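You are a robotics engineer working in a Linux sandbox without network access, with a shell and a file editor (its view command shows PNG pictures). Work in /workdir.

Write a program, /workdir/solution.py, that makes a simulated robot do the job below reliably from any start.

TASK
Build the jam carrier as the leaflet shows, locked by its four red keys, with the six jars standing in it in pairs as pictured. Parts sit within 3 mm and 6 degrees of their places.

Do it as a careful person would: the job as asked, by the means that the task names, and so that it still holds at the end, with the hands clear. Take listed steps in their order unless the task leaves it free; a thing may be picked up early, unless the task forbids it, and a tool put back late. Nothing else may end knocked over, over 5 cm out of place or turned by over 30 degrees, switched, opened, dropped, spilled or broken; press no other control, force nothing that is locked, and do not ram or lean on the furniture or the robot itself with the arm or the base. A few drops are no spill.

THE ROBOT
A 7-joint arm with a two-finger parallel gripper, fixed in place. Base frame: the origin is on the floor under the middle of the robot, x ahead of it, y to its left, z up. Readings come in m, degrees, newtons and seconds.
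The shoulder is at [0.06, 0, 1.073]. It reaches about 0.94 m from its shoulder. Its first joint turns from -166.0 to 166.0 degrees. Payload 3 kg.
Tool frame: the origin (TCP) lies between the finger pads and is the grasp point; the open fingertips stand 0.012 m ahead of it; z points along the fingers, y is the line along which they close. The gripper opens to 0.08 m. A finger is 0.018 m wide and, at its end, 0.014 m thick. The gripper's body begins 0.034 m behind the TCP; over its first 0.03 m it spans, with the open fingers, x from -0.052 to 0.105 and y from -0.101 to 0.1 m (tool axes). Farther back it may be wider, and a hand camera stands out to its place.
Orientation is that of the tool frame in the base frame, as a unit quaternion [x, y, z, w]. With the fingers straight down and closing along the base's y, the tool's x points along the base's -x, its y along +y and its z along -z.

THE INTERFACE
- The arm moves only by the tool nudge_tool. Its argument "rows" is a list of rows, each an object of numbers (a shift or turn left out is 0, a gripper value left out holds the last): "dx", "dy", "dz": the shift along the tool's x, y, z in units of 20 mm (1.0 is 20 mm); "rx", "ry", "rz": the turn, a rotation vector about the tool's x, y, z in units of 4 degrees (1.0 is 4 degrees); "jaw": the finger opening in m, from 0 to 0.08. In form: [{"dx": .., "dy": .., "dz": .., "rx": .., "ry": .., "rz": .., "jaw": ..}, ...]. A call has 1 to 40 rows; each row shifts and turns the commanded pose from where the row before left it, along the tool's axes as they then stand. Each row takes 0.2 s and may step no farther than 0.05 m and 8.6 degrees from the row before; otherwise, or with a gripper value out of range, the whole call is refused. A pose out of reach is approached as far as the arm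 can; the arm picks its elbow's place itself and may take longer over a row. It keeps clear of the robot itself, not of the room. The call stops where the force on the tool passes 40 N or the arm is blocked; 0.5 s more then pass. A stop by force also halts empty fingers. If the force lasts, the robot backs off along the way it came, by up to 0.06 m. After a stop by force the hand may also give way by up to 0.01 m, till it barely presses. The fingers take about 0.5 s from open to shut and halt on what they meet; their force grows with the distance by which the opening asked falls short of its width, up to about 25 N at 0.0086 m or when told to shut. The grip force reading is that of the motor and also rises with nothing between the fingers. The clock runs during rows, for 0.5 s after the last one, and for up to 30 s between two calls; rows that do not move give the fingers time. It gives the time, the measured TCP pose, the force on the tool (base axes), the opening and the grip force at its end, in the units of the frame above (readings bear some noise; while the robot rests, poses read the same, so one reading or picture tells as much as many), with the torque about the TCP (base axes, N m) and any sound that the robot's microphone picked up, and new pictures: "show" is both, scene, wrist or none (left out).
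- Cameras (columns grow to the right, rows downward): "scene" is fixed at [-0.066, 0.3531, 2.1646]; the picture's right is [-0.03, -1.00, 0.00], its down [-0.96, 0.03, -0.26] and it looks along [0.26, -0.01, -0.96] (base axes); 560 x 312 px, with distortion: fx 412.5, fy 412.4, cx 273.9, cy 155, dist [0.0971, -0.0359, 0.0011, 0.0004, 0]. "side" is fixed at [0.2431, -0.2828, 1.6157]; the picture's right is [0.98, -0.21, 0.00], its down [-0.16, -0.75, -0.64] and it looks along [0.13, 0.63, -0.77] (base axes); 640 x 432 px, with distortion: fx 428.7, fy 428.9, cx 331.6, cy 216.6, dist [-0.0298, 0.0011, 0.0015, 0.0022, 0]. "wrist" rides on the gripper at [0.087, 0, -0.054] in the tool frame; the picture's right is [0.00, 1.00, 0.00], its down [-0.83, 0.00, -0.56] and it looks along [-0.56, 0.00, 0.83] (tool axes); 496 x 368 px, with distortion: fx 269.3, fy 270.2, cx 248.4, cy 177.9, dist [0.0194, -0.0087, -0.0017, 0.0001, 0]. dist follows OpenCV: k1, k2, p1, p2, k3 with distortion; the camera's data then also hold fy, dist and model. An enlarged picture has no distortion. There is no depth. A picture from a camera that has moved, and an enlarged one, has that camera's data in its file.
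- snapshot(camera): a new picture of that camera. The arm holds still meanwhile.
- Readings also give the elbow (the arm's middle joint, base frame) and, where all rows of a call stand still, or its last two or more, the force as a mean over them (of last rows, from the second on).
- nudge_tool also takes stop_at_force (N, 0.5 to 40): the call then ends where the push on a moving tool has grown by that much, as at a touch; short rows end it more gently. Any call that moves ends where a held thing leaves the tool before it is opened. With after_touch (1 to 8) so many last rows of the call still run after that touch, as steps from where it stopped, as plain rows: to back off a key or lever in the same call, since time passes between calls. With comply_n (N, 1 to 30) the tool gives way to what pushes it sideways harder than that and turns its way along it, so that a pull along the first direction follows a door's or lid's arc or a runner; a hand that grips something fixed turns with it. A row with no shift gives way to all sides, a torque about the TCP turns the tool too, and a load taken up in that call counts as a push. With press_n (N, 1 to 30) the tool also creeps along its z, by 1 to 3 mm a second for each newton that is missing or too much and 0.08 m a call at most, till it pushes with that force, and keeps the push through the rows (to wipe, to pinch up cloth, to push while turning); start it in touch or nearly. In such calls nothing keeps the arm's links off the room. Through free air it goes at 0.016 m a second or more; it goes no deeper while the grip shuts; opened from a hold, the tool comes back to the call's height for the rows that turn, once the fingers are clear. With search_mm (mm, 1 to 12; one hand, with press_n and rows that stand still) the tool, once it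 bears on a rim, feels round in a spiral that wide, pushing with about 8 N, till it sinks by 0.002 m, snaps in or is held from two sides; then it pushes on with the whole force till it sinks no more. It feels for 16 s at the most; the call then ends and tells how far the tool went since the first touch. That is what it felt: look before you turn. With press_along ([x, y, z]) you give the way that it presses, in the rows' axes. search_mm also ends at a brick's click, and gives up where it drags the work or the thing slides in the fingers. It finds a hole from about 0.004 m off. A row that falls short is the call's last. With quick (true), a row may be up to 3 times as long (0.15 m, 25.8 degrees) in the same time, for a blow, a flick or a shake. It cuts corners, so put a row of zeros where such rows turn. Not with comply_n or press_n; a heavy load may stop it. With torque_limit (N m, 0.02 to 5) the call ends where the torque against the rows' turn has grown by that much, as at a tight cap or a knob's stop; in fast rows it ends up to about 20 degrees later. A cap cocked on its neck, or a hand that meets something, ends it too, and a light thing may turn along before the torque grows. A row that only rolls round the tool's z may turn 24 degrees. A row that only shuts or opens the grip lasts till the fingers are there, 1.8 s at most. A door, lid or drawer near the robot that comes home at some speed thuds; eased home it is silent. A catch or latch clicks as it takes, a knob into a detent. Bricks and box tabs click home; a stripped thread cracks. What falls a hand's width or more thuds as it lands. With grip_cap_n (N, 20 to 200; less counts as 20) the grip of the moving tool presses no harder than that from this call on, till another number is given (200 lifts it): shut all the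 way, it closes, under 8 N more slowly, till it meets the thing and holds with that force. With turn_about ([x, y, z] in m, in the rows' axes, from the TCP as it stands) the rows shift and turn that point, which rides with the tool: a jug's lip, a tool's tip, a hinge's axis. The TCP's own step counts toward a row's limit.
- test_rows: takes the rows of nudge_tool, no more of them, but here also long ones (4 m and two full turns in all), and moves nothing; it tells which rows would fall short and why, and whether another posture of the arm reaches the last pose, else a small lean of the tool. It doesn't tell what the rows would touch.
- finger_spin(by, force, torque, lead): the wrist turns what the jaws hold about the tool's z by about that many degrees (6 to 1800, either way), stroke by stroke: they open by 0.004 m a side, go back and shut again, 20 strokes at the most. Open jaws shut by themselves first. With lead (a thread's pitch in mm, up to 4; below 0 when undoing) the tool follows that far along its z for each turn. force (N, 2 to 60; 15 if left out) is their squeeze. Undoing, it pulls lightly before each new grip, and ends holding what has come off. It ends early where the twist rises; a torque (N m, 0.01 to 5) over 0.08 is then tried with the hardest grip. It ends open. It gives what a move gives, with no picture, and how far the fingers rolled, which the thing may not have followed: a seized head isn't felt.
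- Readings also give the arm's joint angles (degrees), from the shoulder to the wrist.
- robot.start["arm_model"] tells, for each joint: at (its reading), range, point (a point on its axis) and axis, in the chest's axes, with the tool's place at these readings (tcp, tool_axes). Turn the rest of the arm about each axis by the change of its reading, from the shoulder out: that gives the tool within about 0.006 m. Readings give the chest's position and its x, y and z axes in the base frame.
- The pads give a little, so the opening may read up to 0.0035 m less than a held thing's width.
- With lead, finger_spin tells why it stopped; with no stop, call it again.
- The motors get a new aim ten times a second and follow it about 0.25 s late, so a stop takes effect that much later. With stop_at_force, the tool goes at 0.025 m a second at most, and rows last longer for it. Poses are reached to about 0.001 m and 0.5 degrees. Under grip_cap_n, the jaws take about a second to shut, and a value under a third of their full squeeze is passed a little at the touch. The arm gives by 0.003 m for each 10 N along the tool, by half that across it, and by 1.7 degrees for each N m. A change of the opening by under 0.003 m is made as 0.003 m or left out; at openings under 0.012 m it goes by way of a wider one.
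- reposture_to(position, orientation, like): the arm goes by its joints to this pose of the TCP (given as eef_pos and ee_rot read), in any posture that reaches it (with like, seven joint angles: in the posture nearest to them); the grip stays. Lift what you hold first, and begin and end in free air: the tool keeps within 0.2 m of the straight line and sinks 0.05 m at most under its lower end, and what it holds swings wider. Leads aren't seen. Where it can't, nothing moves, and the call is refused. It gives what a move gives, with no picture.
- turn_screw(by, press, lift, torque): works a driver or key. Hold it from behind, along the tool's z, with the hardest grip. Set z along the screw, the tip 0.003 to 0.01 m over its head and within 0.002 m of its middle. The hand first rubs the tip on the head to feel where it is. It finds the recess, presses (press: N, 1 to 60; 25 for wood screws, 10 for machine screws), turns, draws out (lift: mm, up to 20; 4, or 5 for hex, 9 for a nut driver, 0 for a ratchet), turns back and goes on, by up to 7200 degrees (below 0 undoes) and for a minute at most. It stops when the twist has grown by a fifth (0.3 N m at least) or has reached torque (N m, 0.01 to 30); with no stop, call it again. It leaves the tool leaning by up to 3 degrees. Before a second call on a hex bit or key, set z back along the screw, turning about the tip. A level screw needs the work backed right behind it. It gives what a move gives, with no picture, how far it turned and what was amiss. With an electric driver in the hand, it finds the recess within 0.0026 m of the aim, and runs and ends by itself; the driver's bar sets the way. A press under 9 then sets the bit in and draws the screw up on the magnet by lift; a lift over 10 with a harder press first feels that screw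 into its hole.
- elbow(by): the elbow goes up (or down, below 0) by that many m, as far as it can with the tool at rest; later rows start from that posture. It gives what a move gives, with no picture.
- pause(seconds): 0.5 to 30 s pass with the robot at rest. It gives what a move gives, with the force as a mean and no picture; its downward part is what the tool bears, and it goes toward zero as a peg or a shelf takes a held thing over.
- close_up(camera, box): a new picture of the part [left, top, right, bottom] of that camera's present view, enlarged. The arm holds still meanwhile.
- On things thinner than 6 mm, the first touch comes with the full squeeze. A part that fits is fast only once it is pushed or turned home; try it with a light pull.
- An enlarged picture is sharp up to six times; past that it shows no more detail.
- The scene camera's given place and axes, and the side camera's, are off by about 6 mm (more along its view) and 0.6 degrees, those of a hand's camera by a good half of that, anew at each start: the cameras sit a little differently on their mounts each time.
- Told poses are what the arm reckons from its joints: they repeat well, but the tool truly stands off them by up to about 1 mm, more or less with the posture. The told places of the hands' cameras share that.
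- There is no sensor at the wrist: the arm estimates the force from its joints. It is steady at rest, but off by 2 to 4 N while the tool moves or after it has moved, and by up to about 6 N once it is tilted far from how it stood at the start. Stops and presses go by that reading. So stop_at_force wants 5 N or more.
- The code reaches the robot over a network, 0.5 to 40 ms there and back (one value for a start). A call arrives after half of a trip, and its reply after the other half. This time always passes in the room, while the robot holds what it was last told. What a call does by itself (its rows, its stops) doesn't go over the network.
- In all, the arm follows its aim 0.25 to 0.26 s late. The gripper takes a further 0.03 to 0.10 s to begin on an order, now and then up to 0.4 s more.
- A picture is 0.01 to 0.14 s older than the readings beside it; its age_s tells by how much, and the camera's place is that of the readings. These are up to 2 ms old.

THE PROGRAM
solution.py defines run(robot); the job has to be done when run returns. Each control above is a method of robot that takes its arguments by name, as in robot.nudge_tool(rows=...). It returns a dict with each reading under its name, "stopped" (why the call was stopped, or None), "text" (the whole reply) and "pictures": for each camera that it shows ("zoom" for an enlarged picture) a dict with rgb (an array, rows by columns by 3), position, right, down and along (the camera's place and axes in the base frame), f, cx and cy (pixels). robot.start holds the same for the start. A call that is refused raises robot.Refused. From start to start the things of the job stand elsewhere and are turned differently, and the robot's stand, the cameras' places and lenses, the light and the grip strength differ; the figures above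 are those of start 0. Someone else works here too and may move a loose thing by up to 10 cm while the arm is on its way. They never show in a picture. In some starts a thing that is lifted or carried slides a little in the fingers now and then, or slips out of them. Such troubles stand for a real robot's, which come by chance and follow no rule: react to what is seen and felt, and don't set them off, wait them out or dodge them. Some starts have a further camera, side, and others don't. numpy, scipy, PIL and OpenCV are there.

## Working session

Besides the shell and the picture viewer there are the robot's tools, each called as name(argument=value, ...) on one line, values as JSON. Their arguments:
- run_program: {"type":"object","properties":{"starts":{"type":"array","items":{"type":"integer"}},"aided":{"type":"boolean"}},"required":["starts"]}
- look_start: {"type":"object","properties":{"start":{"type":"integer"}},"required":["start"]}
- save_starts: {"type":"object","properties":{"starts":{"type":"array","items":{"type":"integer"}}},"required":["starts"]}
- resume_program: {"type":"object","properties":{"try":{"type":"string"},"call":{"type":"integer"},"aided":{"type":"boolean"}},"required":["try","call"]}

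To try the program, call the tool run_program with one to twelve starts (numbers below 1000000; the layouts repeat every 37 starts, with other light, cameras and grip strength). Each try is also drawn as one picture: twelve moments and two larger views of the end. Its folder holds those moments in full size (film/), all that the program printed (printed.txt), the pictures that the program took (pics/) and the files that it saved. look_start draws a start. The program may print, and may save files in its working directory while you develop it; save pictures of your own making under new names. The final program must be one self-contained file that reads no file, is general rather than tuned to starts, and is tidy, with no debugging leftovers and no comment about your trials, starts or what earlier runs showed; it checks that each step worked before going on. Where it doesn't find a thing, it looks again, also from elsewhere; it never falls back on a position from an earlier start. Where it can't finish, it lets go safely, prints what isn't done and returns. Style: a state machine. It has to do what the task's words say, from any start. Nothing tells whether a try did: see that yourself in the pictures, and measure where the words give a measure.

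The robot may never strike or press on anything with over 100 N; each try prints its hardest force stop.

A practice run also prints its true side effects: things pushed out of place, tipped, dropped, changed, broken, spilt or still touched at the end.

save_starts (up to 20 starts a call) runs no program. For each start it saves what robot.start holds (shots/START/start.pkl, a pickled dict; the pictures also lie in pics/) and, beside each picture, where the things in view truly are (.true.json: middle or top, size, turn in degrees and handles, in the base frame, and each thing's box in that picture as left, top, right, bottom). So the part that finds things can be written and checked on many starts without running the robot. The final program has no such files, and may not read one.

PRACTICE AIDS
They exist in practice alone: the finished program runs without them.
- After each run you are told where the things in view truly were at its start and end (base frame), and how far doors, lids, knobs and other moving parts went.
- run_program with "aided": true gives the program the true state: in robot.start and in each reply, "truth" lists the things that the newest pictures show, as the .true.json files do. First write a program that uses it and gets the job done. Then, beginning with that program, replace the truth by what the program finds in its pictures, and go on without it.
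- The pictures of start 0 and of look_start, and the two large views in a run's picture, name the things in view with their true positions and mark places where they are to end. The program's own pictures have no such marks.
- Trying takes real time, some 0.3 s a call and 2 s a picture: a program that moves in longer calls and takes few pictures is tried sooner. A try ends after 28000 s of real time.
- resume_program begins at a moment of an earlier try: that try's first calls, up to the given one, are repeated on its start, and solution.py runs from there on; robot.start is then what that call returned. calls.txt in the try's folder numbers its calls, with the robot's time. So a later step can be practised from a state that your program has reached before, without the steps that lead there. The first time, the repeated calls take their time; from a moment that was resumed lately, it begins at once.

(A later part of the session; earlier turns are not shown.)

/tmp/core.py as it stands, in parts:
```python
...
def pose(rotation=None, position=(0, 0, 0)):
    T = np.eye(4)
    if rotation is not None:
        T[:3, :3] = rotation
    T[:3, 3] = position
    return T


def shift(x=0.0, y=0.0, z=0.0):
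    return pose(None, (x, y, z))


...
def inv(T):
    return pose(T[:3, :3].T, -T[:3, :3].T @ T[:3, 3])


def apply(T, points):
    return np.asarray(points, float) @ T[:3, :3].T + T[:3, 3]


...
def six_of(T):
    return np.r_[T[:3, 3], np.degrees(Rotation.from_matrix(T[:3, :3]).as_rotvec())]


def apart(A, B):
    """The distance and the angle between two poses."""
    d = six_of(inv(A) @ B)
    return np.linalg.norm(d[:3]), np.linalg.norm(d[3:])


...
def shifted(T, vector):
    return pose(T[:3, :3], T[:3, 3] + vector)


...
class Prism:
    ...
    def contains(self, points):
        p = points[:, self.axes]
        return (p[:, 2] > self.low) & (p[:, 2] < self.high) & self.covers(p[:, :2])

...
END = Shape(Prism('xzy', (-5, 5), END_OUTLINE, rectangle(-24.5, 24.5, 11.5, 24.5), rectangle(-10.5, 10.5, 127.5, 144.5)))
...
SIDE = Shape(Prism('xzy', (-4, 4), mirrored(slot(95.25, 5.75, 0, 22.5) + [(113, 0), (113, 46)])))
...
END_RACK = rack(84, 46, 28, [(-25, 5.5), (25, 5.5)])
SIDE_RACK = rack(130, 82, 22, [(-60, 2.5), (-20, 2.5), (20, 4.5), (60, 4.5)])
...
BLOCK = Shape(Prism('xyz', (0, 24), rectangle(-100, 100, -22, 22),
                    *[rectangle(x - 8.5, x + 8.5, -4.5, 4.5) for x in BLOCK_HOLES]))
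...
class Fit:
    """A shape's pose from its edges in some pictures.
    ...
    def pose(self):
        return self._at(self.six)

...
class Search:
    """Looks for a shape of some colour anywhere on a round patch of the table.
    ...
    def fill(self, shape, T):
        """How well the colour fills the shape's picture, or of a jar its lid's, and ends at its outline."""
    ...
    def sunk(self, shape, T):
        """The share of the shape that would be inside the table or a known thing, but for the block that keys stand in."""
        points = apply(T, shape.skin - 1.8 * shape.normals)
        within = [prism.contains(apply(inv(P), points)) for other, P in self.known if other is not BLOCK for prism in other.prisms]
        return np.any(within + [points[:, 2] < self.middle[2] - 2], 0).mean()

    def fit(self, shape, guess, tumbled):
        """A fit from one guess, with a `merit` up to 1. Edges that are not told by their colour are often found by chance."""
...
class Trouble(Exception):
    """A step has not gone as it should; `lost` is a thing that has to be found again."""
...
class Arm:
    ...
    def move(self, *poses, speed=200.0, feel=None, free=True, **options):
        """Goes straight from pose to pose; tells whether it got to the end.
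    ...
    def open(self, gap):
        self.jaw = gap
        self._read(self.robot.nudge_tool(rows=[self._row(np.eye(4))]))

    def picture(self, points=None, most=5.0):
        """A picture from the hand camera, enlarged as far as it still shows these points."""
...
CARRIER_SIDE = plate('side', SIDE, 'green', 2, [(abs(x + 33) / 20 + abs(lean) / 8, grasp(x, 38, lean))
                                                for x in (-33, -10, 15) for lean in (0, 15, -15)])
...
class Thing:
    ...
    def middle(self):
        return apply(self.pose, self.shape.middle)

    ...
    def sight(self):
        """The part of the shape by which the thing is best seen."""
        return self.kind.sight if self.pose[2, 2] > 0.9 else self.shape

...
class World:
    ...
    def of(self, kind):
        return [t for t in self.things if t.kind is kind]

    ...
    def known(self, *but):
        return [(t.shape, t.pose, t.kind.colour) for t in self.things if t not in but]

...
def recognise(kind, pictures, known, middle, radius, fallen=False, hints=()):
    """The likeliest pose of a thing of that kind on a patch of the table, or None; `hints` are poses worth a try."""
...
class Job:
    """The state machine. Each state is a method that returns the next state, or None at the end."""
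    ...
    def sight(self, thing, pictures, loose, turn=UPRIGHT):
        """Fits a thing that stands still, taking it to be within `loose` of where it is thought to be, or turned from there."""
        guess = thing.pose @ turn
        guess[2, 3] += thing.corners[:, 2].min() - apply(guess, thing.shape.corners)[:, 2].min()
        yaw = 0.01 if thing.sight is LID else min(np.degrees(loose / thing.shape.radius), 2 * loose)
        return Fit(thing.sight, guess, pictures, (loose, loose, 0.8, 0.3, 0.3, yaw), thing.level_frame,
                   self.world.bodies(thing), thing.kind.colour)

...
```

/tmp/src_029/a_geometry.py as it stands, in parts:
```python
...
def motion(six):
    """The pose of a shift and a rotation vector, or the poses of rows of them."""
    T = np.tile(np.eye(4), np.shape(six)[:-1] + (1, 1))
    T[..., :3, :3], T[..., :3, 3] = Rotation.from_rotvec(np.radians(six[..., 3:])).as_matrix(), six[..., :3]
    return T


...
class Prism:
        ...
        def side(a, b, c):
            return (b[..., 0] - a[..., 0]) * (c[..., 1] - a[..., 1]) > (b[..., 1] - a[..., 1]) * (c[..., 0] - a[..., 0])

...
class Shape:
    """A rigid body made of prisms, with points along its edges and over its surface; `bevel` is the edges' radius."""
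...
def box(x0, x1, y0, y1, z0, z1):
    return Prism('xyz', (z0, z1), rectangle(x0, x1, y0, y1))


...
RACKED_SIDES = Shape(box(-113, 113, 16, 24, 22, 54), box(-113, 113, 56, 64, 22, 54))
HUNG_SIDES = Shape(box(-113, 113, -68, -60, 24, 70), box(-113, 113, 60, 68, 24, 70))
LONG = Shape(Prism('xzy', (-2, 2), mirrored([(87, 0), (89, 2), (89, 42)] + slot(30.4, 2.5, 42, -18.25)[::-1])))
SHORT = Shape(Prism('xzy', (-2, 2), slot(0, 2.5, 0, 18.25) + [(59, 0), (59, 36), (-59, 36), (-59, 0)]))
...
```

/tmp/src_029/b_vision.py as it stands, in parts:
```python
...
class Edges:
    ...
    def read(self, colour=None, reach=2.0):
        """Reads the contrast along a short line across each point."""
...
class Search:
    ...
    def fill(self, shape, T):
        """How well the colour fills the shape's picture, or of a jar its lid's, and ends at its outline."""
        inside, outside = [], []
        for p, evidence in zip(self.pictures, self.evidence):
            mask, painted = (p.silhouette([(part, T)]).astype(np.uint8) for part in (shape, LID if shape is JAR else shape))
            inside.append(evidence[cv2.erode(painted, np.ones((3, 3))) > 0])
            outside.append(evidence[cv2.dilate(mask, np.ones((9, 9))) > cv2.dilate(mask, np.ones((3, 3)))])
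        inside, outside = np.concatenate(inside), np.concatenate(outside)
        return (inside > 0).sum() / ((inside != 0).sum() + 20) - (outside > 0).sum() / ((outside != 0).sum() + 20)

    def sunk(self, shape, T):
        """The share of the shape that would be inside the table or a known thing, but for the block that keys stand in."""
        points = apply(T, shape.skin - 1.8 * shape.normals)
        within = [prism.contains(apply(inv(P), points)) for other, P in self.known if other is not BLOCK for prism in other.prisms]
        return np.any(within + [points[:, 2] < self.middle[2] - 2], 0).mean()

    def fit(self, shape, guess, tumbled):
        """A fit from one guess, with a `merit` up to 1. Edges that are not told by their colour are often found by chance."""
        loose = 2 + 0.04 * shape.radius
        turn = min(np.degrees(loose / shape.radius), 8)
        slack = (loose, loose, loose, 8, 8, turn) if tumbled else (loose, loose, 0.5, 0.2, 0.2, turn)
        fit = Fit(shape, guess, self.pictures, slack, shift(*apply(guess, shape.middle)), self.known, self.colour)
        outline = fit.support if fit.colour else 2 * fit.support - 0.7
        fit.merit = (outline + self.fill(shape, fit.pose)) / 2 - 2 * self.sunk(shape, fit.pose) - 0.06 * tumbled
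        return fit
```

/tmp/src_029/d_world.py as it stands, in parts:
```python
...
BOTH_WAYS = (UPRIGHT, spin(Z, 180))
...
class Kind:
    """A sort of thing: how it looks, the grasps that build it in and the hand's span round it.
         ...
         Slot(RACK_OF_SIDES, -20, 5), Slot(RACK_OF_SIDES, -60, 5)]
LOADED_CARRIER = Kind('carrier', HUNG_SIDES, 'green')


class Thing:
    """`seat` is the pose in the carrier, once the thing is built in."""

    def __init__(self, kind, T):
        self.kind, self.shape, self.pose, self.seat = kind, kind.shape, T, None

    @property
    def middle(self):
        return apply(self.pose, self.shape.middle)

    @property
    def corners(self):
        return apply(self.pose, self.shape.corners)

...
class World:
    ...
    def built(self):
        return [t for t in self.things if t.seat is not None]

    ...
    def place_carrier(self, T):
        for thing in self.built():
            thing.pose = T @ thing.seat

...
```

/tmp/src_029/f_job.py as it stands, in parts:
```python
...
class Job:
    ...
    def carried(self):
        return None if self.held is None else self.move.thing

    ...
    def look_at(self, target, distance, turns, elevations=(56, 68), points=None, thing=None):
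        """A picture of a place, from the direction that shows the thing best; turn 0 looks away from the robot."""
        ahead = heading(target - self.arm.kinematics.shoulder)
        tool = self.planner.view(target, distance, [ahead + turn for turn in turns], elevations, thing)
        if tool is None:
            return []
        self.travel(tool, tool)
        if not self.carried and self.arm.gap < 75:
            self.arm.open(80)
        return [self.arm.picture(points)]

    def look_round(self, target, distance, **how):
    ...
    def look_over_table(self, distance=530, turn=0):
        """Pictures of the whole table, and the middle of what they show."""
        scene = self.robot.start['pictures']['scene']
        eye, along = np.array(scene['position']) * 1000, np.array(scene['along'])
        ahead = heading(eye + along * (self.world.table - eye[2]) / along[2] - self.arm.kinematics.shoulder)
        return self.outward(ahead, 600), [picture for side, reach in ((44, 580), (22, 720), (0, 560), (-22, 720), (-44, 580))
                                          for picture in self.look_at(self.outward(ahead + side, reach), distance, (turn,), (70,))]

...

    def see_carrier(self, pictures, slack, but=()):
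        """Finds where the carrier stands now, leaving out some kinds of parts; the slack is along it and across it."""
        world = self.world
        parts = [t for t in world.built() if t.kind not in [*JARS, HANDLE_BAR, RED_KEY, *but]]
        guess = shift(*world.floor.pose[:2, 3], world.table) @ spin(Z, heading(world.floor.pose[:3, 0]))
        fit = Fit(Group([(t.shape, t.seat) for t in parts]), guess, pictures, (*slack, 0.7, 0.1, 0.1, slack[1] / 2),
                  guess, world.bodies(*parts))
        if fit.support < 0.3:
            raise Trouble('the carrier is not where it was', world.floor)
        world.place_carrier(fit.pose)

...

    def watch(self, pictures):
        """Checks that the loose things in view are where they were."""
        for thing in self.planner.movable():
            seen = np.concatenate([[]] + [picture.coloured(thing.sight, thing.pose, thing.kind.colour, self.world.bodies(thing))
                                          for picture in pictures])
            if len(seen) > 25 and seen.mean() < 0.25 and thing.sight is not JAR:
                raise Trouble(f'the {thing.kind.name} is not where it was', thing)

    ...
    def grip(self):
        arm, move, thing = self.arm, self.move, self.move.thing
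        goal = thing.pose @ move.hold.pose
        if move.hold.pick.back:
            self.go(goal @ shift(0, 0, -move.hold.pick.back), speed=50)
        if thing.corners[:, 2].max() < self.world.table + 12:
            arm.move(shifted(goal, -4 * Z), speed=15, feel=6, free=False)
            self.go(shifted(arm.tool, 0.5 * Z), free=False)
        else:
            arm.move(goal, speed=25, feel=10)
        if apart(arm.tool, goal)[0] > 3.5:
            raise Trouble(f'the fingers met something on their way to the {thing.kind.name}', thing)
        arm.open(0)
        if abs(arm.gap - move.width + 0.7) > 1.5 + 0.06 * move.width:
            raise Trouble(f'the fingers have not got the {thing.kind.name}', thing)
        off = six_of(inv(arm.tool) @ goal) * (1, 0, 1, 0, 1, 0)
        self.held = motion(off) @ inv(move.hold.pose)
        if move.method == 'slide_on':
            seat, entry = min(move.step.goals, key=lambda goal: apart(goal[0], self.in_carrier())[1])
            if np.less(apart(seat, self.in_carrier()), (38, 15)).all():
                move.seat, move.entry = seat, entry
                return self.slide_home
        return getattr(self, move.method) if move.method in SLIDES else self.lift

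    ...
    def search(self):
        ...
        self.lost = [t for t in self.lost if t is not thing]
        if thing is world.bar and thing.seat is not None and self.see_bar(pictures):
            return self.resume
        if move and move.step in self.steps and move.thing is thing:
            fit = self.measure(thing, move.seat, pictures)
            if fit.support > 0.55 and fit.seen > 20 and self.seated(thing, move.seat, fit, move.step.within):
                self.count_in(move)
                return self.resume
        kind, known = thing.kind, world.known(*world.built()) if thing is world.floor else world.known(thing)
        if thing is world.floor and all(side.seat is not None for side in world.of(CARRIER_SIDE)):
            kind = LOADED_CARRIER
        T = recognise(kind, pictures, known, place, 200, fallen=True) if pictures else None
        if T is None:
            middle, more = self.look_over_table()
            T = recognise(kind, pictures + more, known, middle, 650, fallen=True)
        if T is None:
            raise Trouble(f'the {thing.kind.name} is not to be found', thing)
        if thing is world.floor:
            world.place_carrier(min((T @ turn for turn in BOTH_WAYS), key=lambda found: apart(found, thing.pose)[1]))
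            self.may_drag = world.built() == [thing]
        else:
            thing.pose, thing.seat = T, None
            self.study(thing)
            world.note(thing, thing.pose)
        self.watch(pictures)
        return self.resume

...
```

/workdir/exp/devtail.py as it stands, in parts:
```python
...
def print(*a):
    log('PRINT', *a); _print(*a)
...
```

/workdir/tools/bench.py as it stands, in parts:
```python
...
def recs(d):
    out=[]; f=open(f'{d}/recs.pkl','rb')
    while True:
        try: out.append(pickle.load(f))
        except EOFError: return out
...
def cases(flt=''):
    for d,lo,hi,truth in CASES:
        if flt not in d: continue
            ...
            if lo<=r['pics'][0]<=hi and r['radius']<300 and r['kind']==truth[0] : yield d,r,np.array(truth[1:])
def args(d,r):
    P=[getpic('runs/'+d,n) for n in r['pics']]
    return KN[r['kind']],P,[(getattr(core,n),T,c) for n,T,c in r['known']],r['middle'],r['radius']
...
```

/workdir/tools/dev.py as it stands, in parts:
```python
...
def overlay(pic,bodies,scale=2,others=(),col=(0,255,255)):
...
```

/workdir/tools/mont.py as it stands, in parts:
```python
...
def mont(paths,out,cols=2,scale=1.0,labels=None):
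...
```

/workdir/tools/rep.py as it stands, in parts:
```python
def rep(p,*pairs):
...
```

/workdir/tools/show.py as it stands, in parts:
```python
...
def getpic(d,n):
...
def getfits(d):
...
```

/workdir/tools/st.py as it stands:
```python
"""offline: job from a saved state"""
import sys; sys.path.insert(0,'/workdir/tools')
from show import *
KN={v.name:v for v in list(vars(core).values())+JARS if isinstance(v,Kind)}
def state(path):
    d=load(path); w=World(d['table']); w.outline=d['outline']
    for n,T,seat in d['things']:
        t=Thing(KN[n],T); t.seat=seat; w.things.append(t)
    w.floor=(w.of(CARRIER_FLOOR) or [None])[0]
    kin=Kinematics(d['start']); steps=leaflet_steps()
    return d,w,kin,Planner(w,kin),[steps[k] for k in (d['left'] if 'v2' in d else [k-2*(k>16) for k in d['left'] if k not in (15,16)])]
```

```bash
cd /workdir && L=$(grep -n "TROUBLE the side" runs/029_start47/log.txt | head -1 | cut -d: -f1); sed -n "$((L-10)),$((L+48))p" runs/029_start47/log.txt | sed 's/ cpu [0-9]* mb [0-9]*//; s/| .*//; s/ q \[.*//' | cut -c1-150;  python tools/show.py runs/029_start47 92r 93r 94r 95r 96r 100 c3
```

```text
fit sight SIDE [88, 90] six [0.4 -0.7 0.3 0. 0.1 0.] sup 0.94 n 317
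fit sight SIDE [88, 90] six [0.4 -0.7 0.2 0.2 0.1 0.] sup 0.81 n 330
fit sight SIDE [88, 90, 91] six [-0.1 -0. 0. -0. -0.1 0.] sup 0.94 n 488
fit sight SIDE [88, 90, 91] six [-0.1 0.1 -0. 0.1 -0.1 0.] sup 0.81 n 511
== grip side call 287 t 452.4
move grip True err [-0.1 0.1 -0.3] ang 0.12 F [1.7 1.4 0.4] gap 22.0
closed 8.0 F [-2.2 -0.8 0.7]
== lift side call 289 t 455.1
STOP nudge_tool stopped in row 6: the held thing left the tool; the commanded pose is now the measured one 
move lift False err [-0.4 0.1 -7.2] ang 0.10 F [0.5 1.5 -0.3] gap 0.0 part-seat [390.3 -105.8 11.6 -0. 0.1 -24.4]
TROUBLE the side is not in the fingers call 290 pic 91
== recover side call 290 t 456.6
move back_off True err [0.1 0. 0.1] ang 0.11 F [0.2 0.5 -0.2] gap 13.0
== search side call 293 t 460.4
fit measure SIDE [92, 93, 94] six [0.1 -0. -0.1 -0. 0. -0.] sup 0.01 n 25
fit measure SIDE [92, 93, 94] six [1.1 -0.2 -1.2 0. -0.1 -0.1] sup 0.02 n 28
fit measure SIDE [92, 93, 94] six [-0.2 -1.3 -0.4 -0.5 0.3 -0.] sup 0.03 n 20
FOUND side [92, 93, 94] (array([114.3, 641.8, 784.2]), 'up', array([0., -0., 1.]))
FOUND side [95, 96] (array([117.2, 637.3, 788.]), 'up', array([-0., 0., -1.]))
fit see_carrier group [97, 98] six [0.2 0.4 0.4 0.1 0.1 -0.2] sup 0.74 n 659
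== choose left 13 call 308 t 514.9
== locate side call 308 t 514.9
fit sight SIDE [100] six [0.5 -1.9 -1. -0. 0.1 0.2] sup 0.80 n 169
fit sight SIDE [100] six [-0.1 -1.8 -0.8 0. -0.1 0.2] sup 0.81 n 167
fit sight SIDE [100, 101] six [3.8 -0.5 -4.7 0. -1. 0.] sup 0.62 n 325
fit sight SIDE [100, 101] six [2.2 -0.4 -3.8 -0.2 -0.2 -0.1] sup 0.65 n 313
== grip side call 314 t 528.4
move grip True err [-0. -0.1 -0.3] ang 0.18 F [-0.9 1.7 1.2] gap 22.5
closed 7.3 F [0.1 -1.8 1.4]
== lift side call 316 t 531.1
move lift True err [0.1 0.7 0.5] ang 0.15 F [-1.5 1.1 0.8] gap 7.3
== carry side call 317 t 533.0
fit see_held SIDE [102] six [0.7 -0.1 4.2 -0.3 -2.7 0.1] sup 0.57 n 167
fit see_held SIDE [102] six [2.8 -0.1 10.5 -0.4 0.6 0.2] sup 0.76 n 150
== bring side call 318 t 533.0
== slot_in side call 321 t 539.1
fit see_held SIDE [103] six [-0.3 -0. 0.2 -0.3 -0. -0.1] sup 0.77 n 151
fit sight SIDE_RACK [103] six [0.7 3.2 0.2 0.1 -0.1 0.6] sup 0.72 n 131
fit see_held SIDE [104] six [-0. 0.1 -0.1 -0.2 -0.1 -0.1] sup 0.77 n 151
fit sight SIDE_RACK [103, 104] six [0.1 0.2 0.1 0.2 -0. -0.] sup 0.70 n 276
move go True err [-0.4 -0. -0.] ang 0.34 F [1.6 -1.3 -1.3] gap 7.3
move go True err [-0.6 0.5 -1.1] ang 0.28 F [1.7 -1.3 -0.8] gap 7.3
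move push True err [-0.4 -1. 0.1] ang 0.28 F [1.2 -1.4 1.2] gap 7.3
fit see_held SIDE [105] six [-0.2 -0. 0.2 -0.1 0.1 -0.2] sup 0.78 n 151
expect 1.1 of 6.0 [-0.7 -0.8 -0.2 0.3 0.2 0.2]
move go True err [-0.1 -0. -0.6] ang 0.25 F [1.3 -2.4 0.5] gap 7.3
== release side call 331 t 557.3
move go False err [-1.3 1.2 -25.6] ang 0.23 F [1.3 -1.6 -3.5] gap 18.2
TROUBLE the hand did not get through: None call 334 pic 105
== recover side call 334 t 562.7
move back_off True err [-0.3 0.1 0.1] ang 0.00 F [2.5 -2.5 -2.7] gap 18.2
fit see_carrier group [106, 107] six [0.1 -0.3 0.6 0. 0.1 0.1] sup 0.74 n 661
== choose left 13 call 345 t 577.5
== locate side call 345 t 577.5
fit sight SIDE [109] six [-2.6 5. -2.2 -2.5 -0.4 -1.8] sup 0.85 n 175
fit sight SIDE [109] six [-1.7 4.5 -1.9 -2.5 -0.2 -0.6] sup 0.85 n 182
fit sight SIDE [109, 110] six [0.9 0.3 -1.2 0.2 -0.2 0.1] sup 0.60 n 347
fit sight SIDE [109, 110] six [1.1 0.3 -0.9 0.2 -0.3 0.1] sup 0.59 n 351
== grip side call 353 t 585.7
```

View /workdir/pics/m.png

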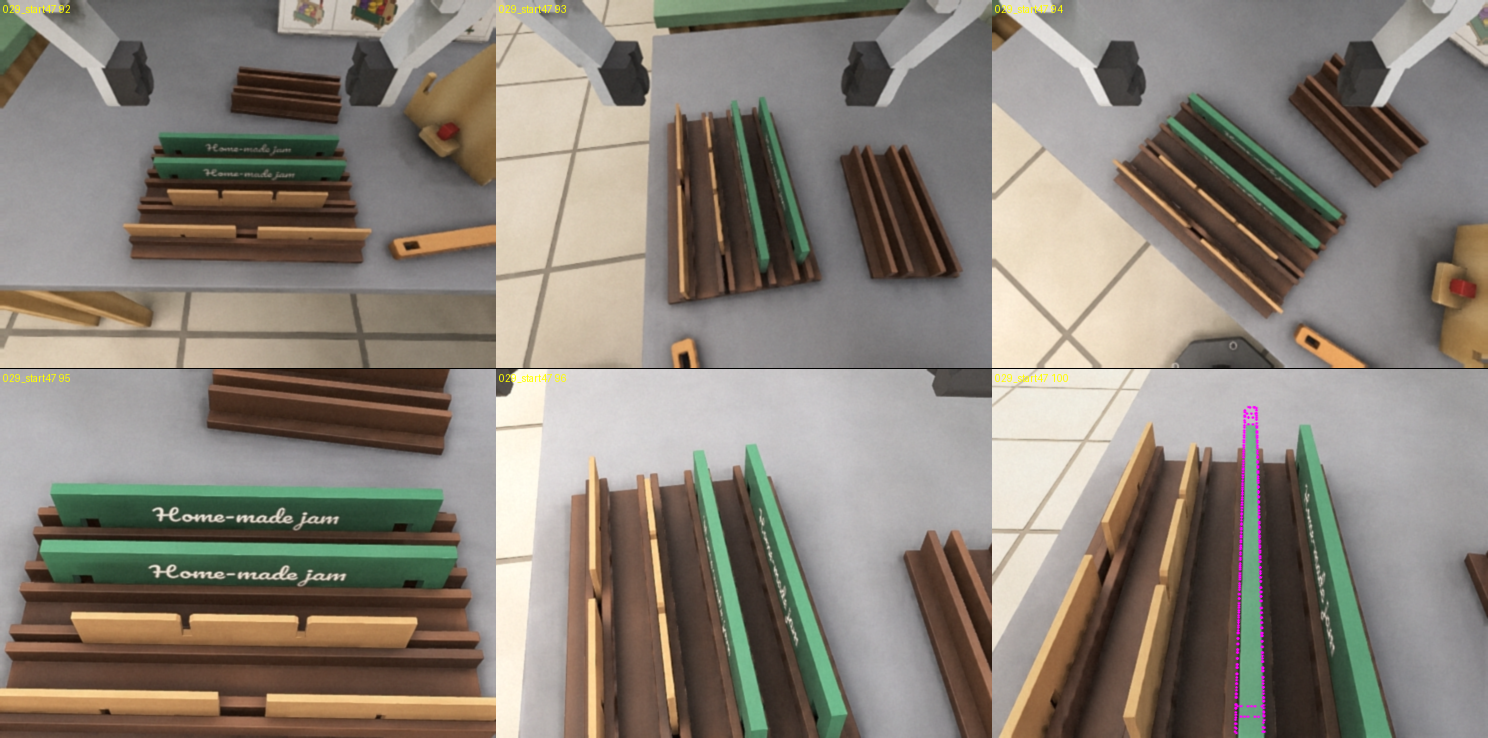

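```bash
cd /workdir && sed -n '/^class Shape/,/^class Group/p' src/a_geometry.py; cat exp/cases.txt | tail -12
```

```text
class Shape:
    """A rigid body made of prisms, with points along its edges and over its surface; `bevel` is the edges' radius."""

    def __init__(self, *prisms, step=6.0, bevel=0.0):
        self.prisms = prisms
        self.pitch = step / 6
        self.corners = np.vstack([p.corners for p in prisms])
        self.low, self.high = self.corners.min(0), self.corners.max(0)
        self.middle = (self.low + self.high) / 2
        self.radius = np.linalg.norm(self.high - self.low) / 2
        self.skin, self.normals = np.hsplit(np.vstack([p.skin(step) for p in prisms]), 2)
        rows = []
        for a, b, n, m, smooth in [e for p in prisms for e in p.edges()]:
            count = max(1, int(round(np.linalg.norm(b - a) / self.pitch)))
            points = a + (b - a) * ((np.arange(count) + 0.5) / count)[:, None]
            rows.append(np.c_[points, np.tile(np.r_[unit(b - a), n, m, smooth, bevel], (count, 1))])
        rows = np.vstack(rows)
        free = np.ones(len(rows), bool)
        for p in prisms if len(prisms) > 1 else ():
            for out, back in ((6, 9), (9, 6)):
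                free &= ~p.contains(rows[:, :3] + 0.3 * rows[:, out:out + 3] - 0.1 * rows[:, back:back + 3])
        self.rim = rows[free]
        self.cloud = np.vstack([p.skin(0.6 * step)[:, :3] for p in prisms] + [self.corners, self.rim[::3, :3]])

    def hides(self, points, eye):
        hidden = np.zeros(len(points), bool)
        ray = unit(points - eye)
        near = np.linalg.norm(np.cross(ray, self.middle - eye), axis=1) < self.radius
        if near.any():
            hidden[near] = np.any([p.hides(points[near], eye) for p in self.prisms], 0)
        return hidden


class Group:
[('021_start17',33,36,('end',449.9,647.4,768.2)),
 ('021_start17',40,43,('end',413.7,687.3,758.5)),
 ('021_start17',62,90,('end',392,688,763)),
 ('021_start12',39,42,('end',289.5,686.3,787)),
 ('021_start12',46,84,('end',308,718,783)),
 ('021_start2',50,99,('end',693,-384,787)),
 ('021_start13',37,40,('end',533.1,428,770.3)),
 ('021_start19',31,140,('end',289,604,788)),
 ('021_start4',182,200,('long divider',265.3,537.5,765)),
]
```

```bash
cd /workdir && cat > /tmp/s47.py <<'E'
import sys; sys.path.insert(0,'/workdir/tools')
from bench import *
D='runs/029_start47'
f=[x for x in getfits(D) if x['who']=='sight' and x['pics']==[88,90,91]][0]; true=f['pose']
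for r in recs(D):
    if r['kind']!='side': continue
    a=args(D,r); S=Search(a[1],'green',a[2],a[3],a[4]); print(r['pics'])
    for n,T in (('true',true),('flip',true@a[0].double),('found',r['T'])):
        f=S.fit(SIDE,T,True); print('  ',n,apply(f.pose,SIDE.middle),'sup %.2f fill %.2f sunk %.2f merit %.2f'%(f.support,S.fill(SIDE,f.pose),S.sunk(SIDE,f.pose),f.merit))
E
OMP_NUM_THREADS=1 python /tmp/s47.py
```

```text
Traceback (most recent call last):
  File "/tmp/s47.py", line 7, in <module>
    a=args(D,r); S=Search(a[1],'green',a[2],a[3],a[4]); print(r['pics'])
  File "/workdir/tools/bench.py", line 16, in args
    P=[getpic('runs/'+d,n) for n in r['pics']]
       ~~~~~~^^^^^^^^^^^^^
  File "/workdir/tools/show.py", line 5, in getpic
    r=load(f'{d}/p{n:03d}.pkl'); p=Picture(dict(rgb=r['rgb'],f=r['f'][0],fy=r['f'][1],cx=r['c'][0],cy=r['c'][1]),r['tool'],inv(r['tool'])@r['camera'],fingers(r['tool'],r['gap']),r['grey'])
  File "/workdir/tools/dev.py", line 11, in load
    def load(p): return pickle.load(open(p,'rb'))
                                    ~~~~^^^^^^^^
FileNotFoundError: [Errno 2] No such file or directory: 'runs/runs/029_start47/p092.pkl'
```

```bash
cd /workdir && sed -i 's/a=args(D,r)/a=args(D[5:],r)/' /tmp/s47.py && OMP_NUM_THREADS=1 python /tmp/s47.py
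```

```text
[92, 93, 94]
   true [115.52 643.44 770.1 ] sup 0.85 fill 1.00 sunk 0.19 merit 0.47
   flip [116.87 644.64 770.23] sup 0.76 fill 0.85 sunk 0.28 merit 0.18
   found [114.44 641.59 784.35] sup 0.60 fill 0.93 sunk 0.00 merit 0.70
[95, 96]
   true [118.63 640.8  773.09] sup 0.69 fill 0.55 sunk 0.18 merit 0.20
   flip [116.2  643.21 773.05] sup 0.70 fill 0.60 sunk 0.19 merit 0.20
   found [117.27 637.09 788.05] sup 0.46 fill 0.64 sunk 0.00 merit 0.49
```

```bash
cd /workdir && python - <<'E'
import sys; sys.path.insert(0,'tools')
from rep import rep
rep('src/b_vision.py',
('''        """The share of the shape that would be inside the table or a known thing, but for the block that keys stand in."""
        points = apply(T, shape.skin - 1.8 * shape.normals)
        within = [prism.contains(apply(inv(P), points)) for other, P in self.known if other is not BLOCK for prism in other.prisms]
        return np.any(within + [points[:, 2] < self.middle[2] - 2], 0).mean()
''','''        """The share of the shape that would be inside the table or a known thing, but for those that parts stand in."""
        points = apply(T, shape.skin - 1.8 * shape.normals)
        within = [prism.contains(apply(inv(P), points)) for other, P in self.known
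                  if other not in (BLOCK, END_RACK, SIDE_RACK) for prism in other.prisms]
        return np.any(within + [points[:, 2] < self.middle[2] - 2], 0).mean()
'''))
E
ls runs/029_start47/state_02*; cat > /tmp/s47.py <<'E'
import sys; sys.path.insert(0,'/workdir/tools')
from bench import *
D='runs/029_start47'
f=[x for x in getfits(D) if x['who']=='sight' and x['pics']==[88,90,91]][0]; true=f['pose']
d,w,kin,P,steps=state(sorted(glob.glob(D+'/state_02*'))[-1])
job=Job.__new__(Job); job.world=w
thing=min(w.of(CARRIER_SIDE),key=lambda t:apart(t.pose,true)[0]); thing.pose=shifted(true,28*Z)
pics=[getpic(D,n) for n in (92,93,94)]
for t in w.things:
    if t.seat is None and t is not thing and np.linalg.norm(t.middle-thing.middle)<260:
        f=job.sight(t,pics,3); print(t.kind.name,f.six,'%.2f'%f.support,f.seen)
        if f.support>0.55: t.pose=f.pose
for r in recs(D):
    if r['kind']!='side': continue
    a=args(D[5:],r); S=Search(a[1],'green',w.known(thing),a[3],a[4]); print(r['pics'])
    for n,T in (('true',true),('flip',true@a[0].double),('found',r['T'])):
        f=S.fit(SIDE,T,True); print('  ',n,apply(f.pose,SIDE.middle),'sup %.2f fill %.2f sunk %.2f merit %.2f'%(f.support,S.fill(SIDE,f.pose),S.sunk(SIDE,f.pose),f.merit))
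    T=recognise(a[0],a[1],w.known(thing),a[3],a[4],True); print('  free',apply(T,SIDE.middle),T[2,:3])
E
OMP_NUM_THREADS=1 python /tmp/s47.py
```

```text
runs/029_start47/state_0217.pkl
runs/029_start47/state_0237.pkl
runs/029_start47/state_0279.pkl
rack of the sides [ 0.88  3.42 -0.22 -0.11  0.24  0.61] 0.64 873
side [-0.55  3.27 -0.4   0.02  0.13  0.6 ] 0.86 175
long divider [ 0.12  3.34 -0.11  0.03  0.15  0.59] 0.90 151
short divider [ 0.87  2.95 -0.02 -0.06  0.07  0.58] 0.88 89
short divider [ 0.4   3.8  -0.12 -0.03  0.01  0.51] 0.89 104
rack of the ends [-0.05 -1.22 -0.48 -0.03 -0.33  0.23] 0.86 540
[92, 93, 94]
   true [115.23 643.15 770.11] sup 0.88 fill 1.00 sunk 0.00 merit 0.88
   flip [115.17 645.32 770.17] sup 0.73 fill 0.91 sunk 0.00 merit 0.76
   found [114.18 642.   784.26] sup 0.60 fill 0.93 sunk 0.00 merit 0.70
  free [115.22 643.57 768.32] [0. 0. 1.]
[95, 96]
   true [110.   647.77 772.93] sup 0.75 fill 0.57 sunk 0.00 merit 0.60
   flip [116.16 643.28 772.99] sup 0.70 fill 0.53 sunk 0.00 merit 0.55
   found [117.27 637.09 788.05] sup 0.46 fill 0.64 sunk 0.00 merit 0.49
  free [115.36 644.43 773.05] [0.   0.09 1.  ]
```

```bash
cd /workdir && cat >> /tmp/s47.py <<'E'
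f=S.fit(SIDE,true,True); print(six_of(inv(true@shift(*SIDE.middle))@f.pose@shift(*SIDE.middle)))
g=Fit(SIDE,true,a[1],(1,1,1,1,1,1),None,S.known,'green'); print(g.six,g.support,S.fill(SIDE,g.pose))
ims=[overlay(p,[(SIDE,T)],1.5,S.known) for T in (f.pose,g.pose) for p in a[1]]
mont([i[::-1,::-1].copy() for i in ims],'/workdir/pics/m.png',2)
E
sed -i 's/^    T=recognise(a\[0\].*$//' /tmp/s47.py; OMP_NUM_THREADS=1 python /tmp/s47.py | tail -2
```

```text
[ 5.17 -2.61  2.02 -1.33  0.01  0.41]
[-1.56 -2.42  1.95 -0.63  0.04  0.39] 0.8722599053598427 0.9978918140682846
```

View /workdir/pics/m.png

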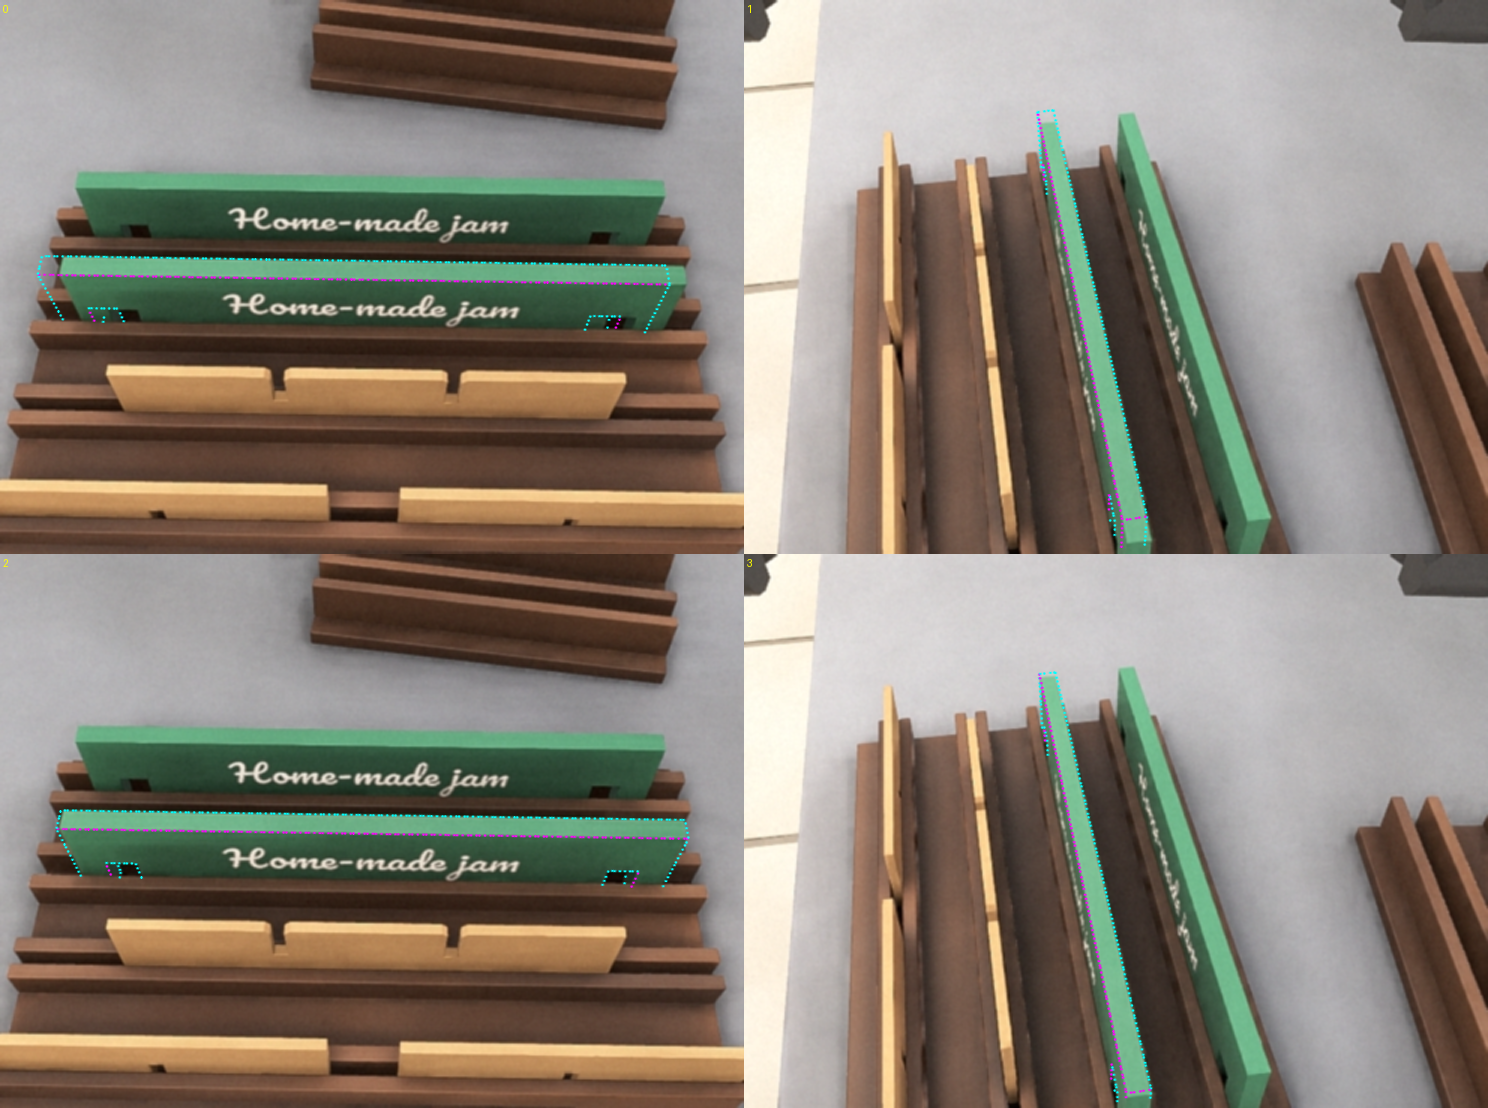

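```bash
cd /workdir && python - <<'E'
import sys; sys.path.insert(0,'tools')
from rep import rep
rep('src/b_vision.py',
('''        return (inside > 0).sum() / ((inside != 0).sum() + 20) - (outside > 0).sum() / ((outside != 0).sum() + 20)
''','''        return (inside > 0).sum() / ((inside != 0).sum() + 20) - (outside > 0).sum() / ((outside != 0).sum() + len(outside) + 40) * 2
'''),
('''        outline = fit.support if fit.colour''','''        if tumbled:
            along = Fit(shape, fit.pose, self.pictures, (loose, 1, 1, 1, 0.5, 0.5), None, self.known, self.colour)
            fit = max(fit, along, key=lambda f: f.support)
        outline = fit.support if fit.colour'''))
E
cat >> exp/cases.txt <<'E'
E
python - <<'E'
s=open('/workdir/exp/cases.txt').read().rstrip().rstrip(']')
s+=" ('029_start47',92,96,('side',115.3,643.5,771)),\n]\n"
open('/workdir/exp/cases.txt','w').write(s)
E
sed -i '/^f=S.fit(SIDE,true,True)/,$d' /tmp/s47.py; OMP_NUM_THREADS=1 python /tmp/s47.py | tail -8
(OMP_NUM_THREADS=1 timeout 570 python tools/bench.py "" 0 > /tmp/b0.txt 2>&1 &); OMP_NUM_THREADS=1 timeout 540 python tools/bench.py "" 1 > /tmp/b1.txt 2>&1; tail -qn1 /tmp/b0.txt /tmp/b1.txt; awk '$(NF-1)=="None" || $(NF-1)>3.4' /tmp/b0.txt /tmp/b1.txt
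```

```text
[92, 93, 94]
   true [115.23 643.15 770.11] sup 0.88 fill 1.00 sunk 0.00 merit 0.88
   flip [116.19 643.88 770.19] sup 0.76 fill 0.98 sunk 0.00 merit 0.81
   found [114.32 641.89 784.29] sup 0.61 fill 0.96 sunk 0.00 merit 0.73
[95, 96]
   true [114.82 642.65 772.95] sup 0.88 fill 1.00 sunk 0.00 merit 0.88
   flip [115.62 642.86 773.02] sup 0.71 fill 0.91 sunk 0.00 merit 0.75
   found [117.27 637.09 788.05] sup 0.46 fill 0.86 sunk 0.00 merit 0.60
30 of 31 347s
28 of 30 371s
021_start13 [39, 40] R 25 off 0 -> 51.4 2.5s
30 of 31 347s
021_start12 [60, 61] R 200 off 37 -> 118.1 10.0s
021_start12 [74, 75] R 200 off 37 -> 114.7 10.7s
28 of 30 371s
```

```bash
cd /workdir && cat > /tmp/b2.py <<'E'
import sys; sys.path.insert(0,'/workdir/tools')
from bench import *
_f=Search.fit; L=[]
def fit(self,shape,g,t):
    f=_f(self,shape,g,t); L.append((f.merit,f.support,self.fill(shape,f.pose),self.sunk(shape,f.pose),t,apply(f.pose,shape.middle),f.pose[2,:3],f.pose)); return f
Search.fit=fit; ims=[]
for d,r,truth in cases(''):
    if (d,r['pics'][0]) in (('021_start13',39),('021_start12',60)):
        L.clear(); a=args(d,r); core.recognise(*a,fallen=True); print(d,truth)
        L.sort(key=lambda x:-x[0])
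        for x in L[:4]: print('  m %.2f sup %.2f fill %.2f sunk %.2f'%x[:4],x[4:7])
        ims+=[overlay(p,[(END,L[0][7])],1,[(s,T) for s,T,c in a[2]]) for p in a[1]]
mont([i[::-1,::-1].copy() for i in ims],'/workdir/pics/m.png',2)
E
OMP_NUM_THREADS=1 python /tmp/b2.py
```

```text
021_start12 [308 718 783]
  m 0.77 sup 0.69 fill 0.84 sunk 0.00 (False, array([305.82, 830.45, 818.95]), array([-0.,  0.,  1.]))
  m 0.76 sup 0.89 fill 0.93 sunk 0.04 (True, array([307.99, 717.95, 782.5 ]), array([-0.  ,  0.98,  0.2 ]))
  m 0.76 sup 0.88 fill 0.93 sunk 0.04 (True, array([307.99, 717.94, 782.52]), array([-0.  ,  0.98,  0.2 ]))
  m 0.59 sup 0.42 fill 0.77 sunk 0.00 (False, array([308.95, 828.43, 819.21]), array([0., 0., 1.]))
021_start13 [533.1 428.  770.3]
  m 0.63 sup 0.43 fill 0.83 sunk 0.00 (False, array([568.54, 455.27, 744.88]), array([0., 1., 0.]))
  m 0.59 sup 0.49 fill 0.70 sunk 0.00 (False, array([536.98, 441.07, 745.59]), array([0., 1., 0.]))
  m 0.59 sup 0.49 fill 0.69 sunk 0.00 (False, array([536.87, 441.01, 745.7 ]), array([0., 1., 0.]))
  m 0.59 sup 0.48 fill 0.70 sunk 0.00 (False, array([539.35, 439.63, 745.46]), array([0.01, 1.  , 0.  ]))
```

View /workdir/pics/m.png

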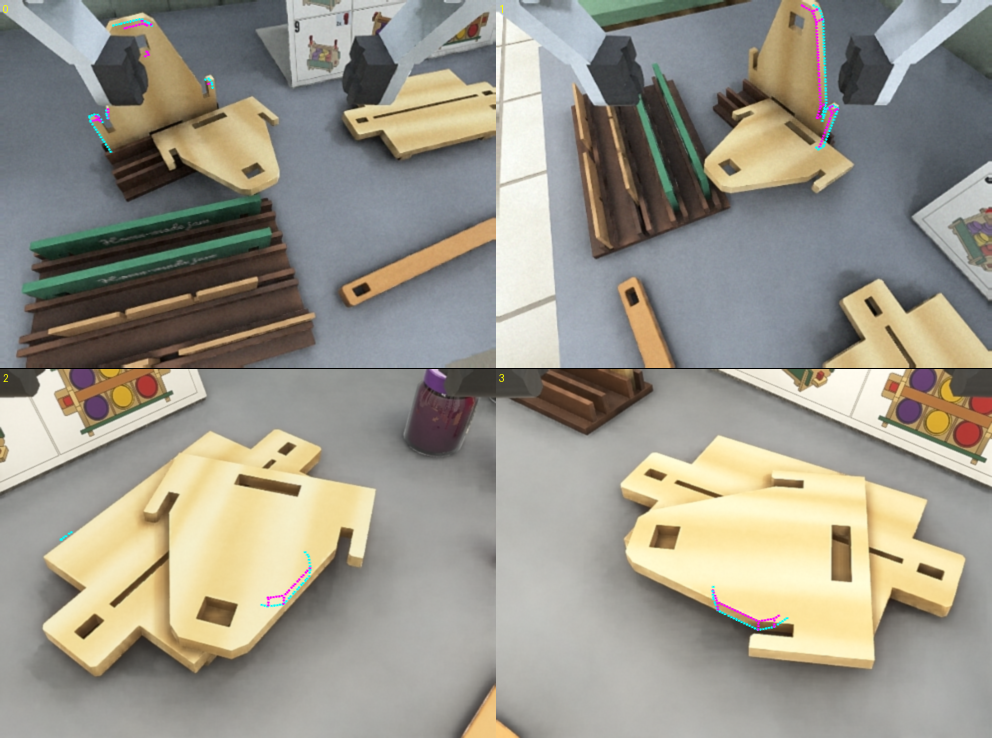

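```bash
cd /workdir && python - <<'E'
import sys; sys.path.insert(0,'tools')
from rep import rep
rep('src/b_vision.py',
('''        inside, outside = np.concatenate(inside), np.concatenate(outside)
        return (inside > 0).sum() / ((inside != 0).sum() + 20) - (outside > 0).sum() / ((outside != 0).sum() + len(outside) + 40) * 2
''','''        return share(np.concatenate(inside), 0.15) - share(np.concatenate(outside), 0.5)
'''),
('''        """How well the colour fills the shape's picture, or of a jar its lid's, and ends at its outline."""
''','''        """How well the colour fills the shape's picture, or of a jar its lid's, and ends at its outline."""
        def share(pixels, weight_of_blind):
            return (pixels > 0).sum() / (np.where(pixels == 0, weight_of_blind, 1).sum() + 20)

'''))
rep('src/a_geometry.py',("HUNG_SIDES = Shape(box(-113, 113, -68, -60, 24, 70), box(-113, 113, 60, 68, 24, 70))\n",""))
rep('src/d_world.py',("LOADED_CARRIER = Kind('carrier', HUNG_SIDES, 'green')\n",""),
('''    """`seat` is the pose in the carrier, once the thing is built in."""

    def __init__(self, kind, T):
        self.kind, self.shape, self.pose, self.seat = kind, kind.shape, T, None
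''','''    """`seat` is the pose in the carrier, once the thing is built in; `stood` is the pose from which it was last taken."""

    def __init__(self, kind, T):
        self.kind, self.shape, self.pose, self.stood, self.seat = kind, kind.shape, T, T, None
'''))
rep('src/f_job.py',
('''        return [self.arm.picture(points)]
''','''        picture = self.arm.picture(points)
        if self.carried:
            self.carried.pose = self.arm.tool @ self.held
            picture.in_front.append((self.carried.shape, self.carried.pose))
        return [picture]
'''),
('''    def see_carrier(self, pictures, slack, but=()):''','''    def see_carrier(self, pictures, slack, but=(), least=0.3):'''),
('''        if fit.support < 0.3:
            raise Trouble('the carrier''','''        if fit.support < least:
            raise Trouble('the carrier'''),
('''        self.held = motion(off) @ inv(move.hold.pose)
''','''        self.held, thing.stood = motion(off) @ inv(move.hold.pose), thing.pose
'''),
('''        kind, known = thing.kind, world.known(*world.built()) if thing is world.floor else world.known(thing)
        if thing is world.floor and all(side.seat is not None for side in world.of(CARRIER_SIDE)):
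            kind = LOADED_CARRIER
        T = recognise(kind, pictures, known, place, 200, fallen=True) if pictures else None
        if T is None:
            middle, more = self.look_over_table()
            T = recognise(kind, pictures + more, known, middle, 650, fallen=True)
        if T is None:
            raise Trouble(f'the {thing.kind.name} is not to be found', thing)
        if thing is world.floor:
            world.place_carrier(min((T @ turn for turn in BOTH_WAYS), key=lambda found: apart(found, thing.pose)[1]))
            self.may_drag = world.built() == [thing]
''','''        if thing is world.floor and len(world.built()) > 1:
            self.see_carrier(pictures, (50, 50), least=0.38)
            return self.resume
        self.see_neighbours(thing, pictures)
        kind, known, fallen = thing.kind, world.known(thing), thing is not world.floor
        T = recognise(kind, pictures, known, place, 200, fallen, [thing.stood] * fallen) if pictures else None
        if T is None:
            middle, more = self.look_over_table()
            T = recognise(kind, pictures + more, known, middle, 650, fallen)
        if T is None:
            raise Trouble(f'the {kind.name} is not to be found', thing)
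        if thing is world.floor:
            thing.pose, self.may_drag = T, True
'''),
('''    def watch(self, pictures):''','''    def see_neighbours(self, thing, pictures):
        """Finds anew how the things round a lost one stand, for it may have struck them."""
        for other in self.world.things:
            if other.seat is None and other not in (thing, self.carried) and np.linalg.norm(other.middle - thing.middle) < 260:
                fit = self.sight(other, pictures, 5)
                if fit.support > 0.55 and fit.seen > 30:
                    other.pose = fit.pose

    def watch(self, pictures):'''))
E
grep -n "LOADED_CARRIER\|HUNG_SIDES" src/* tools/* exp/*.py | head; sed -i "s/def args(d,r):/def args(d,r):/" tools/bench.py; cat /tmp/k1.py | head -40; L=$(grep -n "call 284" runs/029_start41/log.txt | head -1 | cut -d: -f1); sed -n "$((L)),$((L+30))p" runs/029_start41/log.txt | grep -v "^fit" | sed 's/ cpu [0-9]* mb [0-9]*//; s/| .*//; s/ q \[.*//' | cut -c1-150
```

```text
import sys; sys.path.insert(0,'/workdir/tools')
from st import *
for f in sys.argv[1:]:
    d,w,kin,P,steps=state(f); m=P.next_move(steps[0],False); t=m.thing
    print(f,t.middle.round(),t.stance,'hold cost %.1f w %d'%(m.hold.cost,m.hold.width),m.hold.pick,m.hold.drop,'entry',apply(m.entry,KEY.middle).round(),m.entry[2,:3].round(), 'tool z',(t.pose@t.kind.turns[m.hold.pick.number]@m.hold.pose)[:3,2].round(2))
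    print('   ',[(x.middle.round().tolist(),x.stance) for x in w.of(RED_KEY)])
    pk=P.picks(t.kind.grasps+t.kind.regrips,t.kind,t.pose,w.obstacles()); print('   picks',len(pk))
    bare=Obstacles([],0)
    def suiting(rests,choice): return [h for h in choice if any(bare.clearance(r@turn@h.pose,h.width+10)>0.9 for r in rests for turn in BOTH_WAYS)]
    for n,r in enumerate(t.kind.rests): print('   rest',n,'fitting',len(suiting([r],pk)))
    pts=apply(t.pose,t.shape.cloud); print('   intrusion',intrusion(pts,w.floor.pose,ROOM[:1]).max(),intrusion(pts,w.floor.pose,ROOM).max())
== choose left 15 call 284 t 485.0
== locate key call 284 t 485.0
== grip key call 290 t 494.7
move grip True err [-0.7 -0.6 0.] ang 0.32 F [2.1 0.2 0.6] gap 25.7
closed 15.4 F [-1.2 1.6 0.8]
== lift key call 292 t 497.2
move lift True err [-0.3 -0.3 0.] ang 0.27 F [0.8 0.6 0.5] gap 15.4
== carry key call 293 t 499.3
== bring key call 294 t 499.3
== set_down key call 297 t 510.6
move set_down True err [-0.1 -1.3 0.5] ang 0.10 F [1. -0.3 2.] gap 15.4
== release key call 300 t 513.6
== verify key call 304 t 516.8
FOUND key [103, 104] (array([450.8, 490.5, 759.2]), 'up', array([0., 0., -1.]))
== choose left 15 call 310 t 526.9
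== locate key call 310 t 526.9
== grip key call 316 t 534.3
move grip True err [0.1 0.3 -0.] ang 0.37 F [0.6 0.6 0.2] gap 30.1
closed 15.6 F [-0.7 0.4 0.2]
== lift key call 318 t 536.8
```

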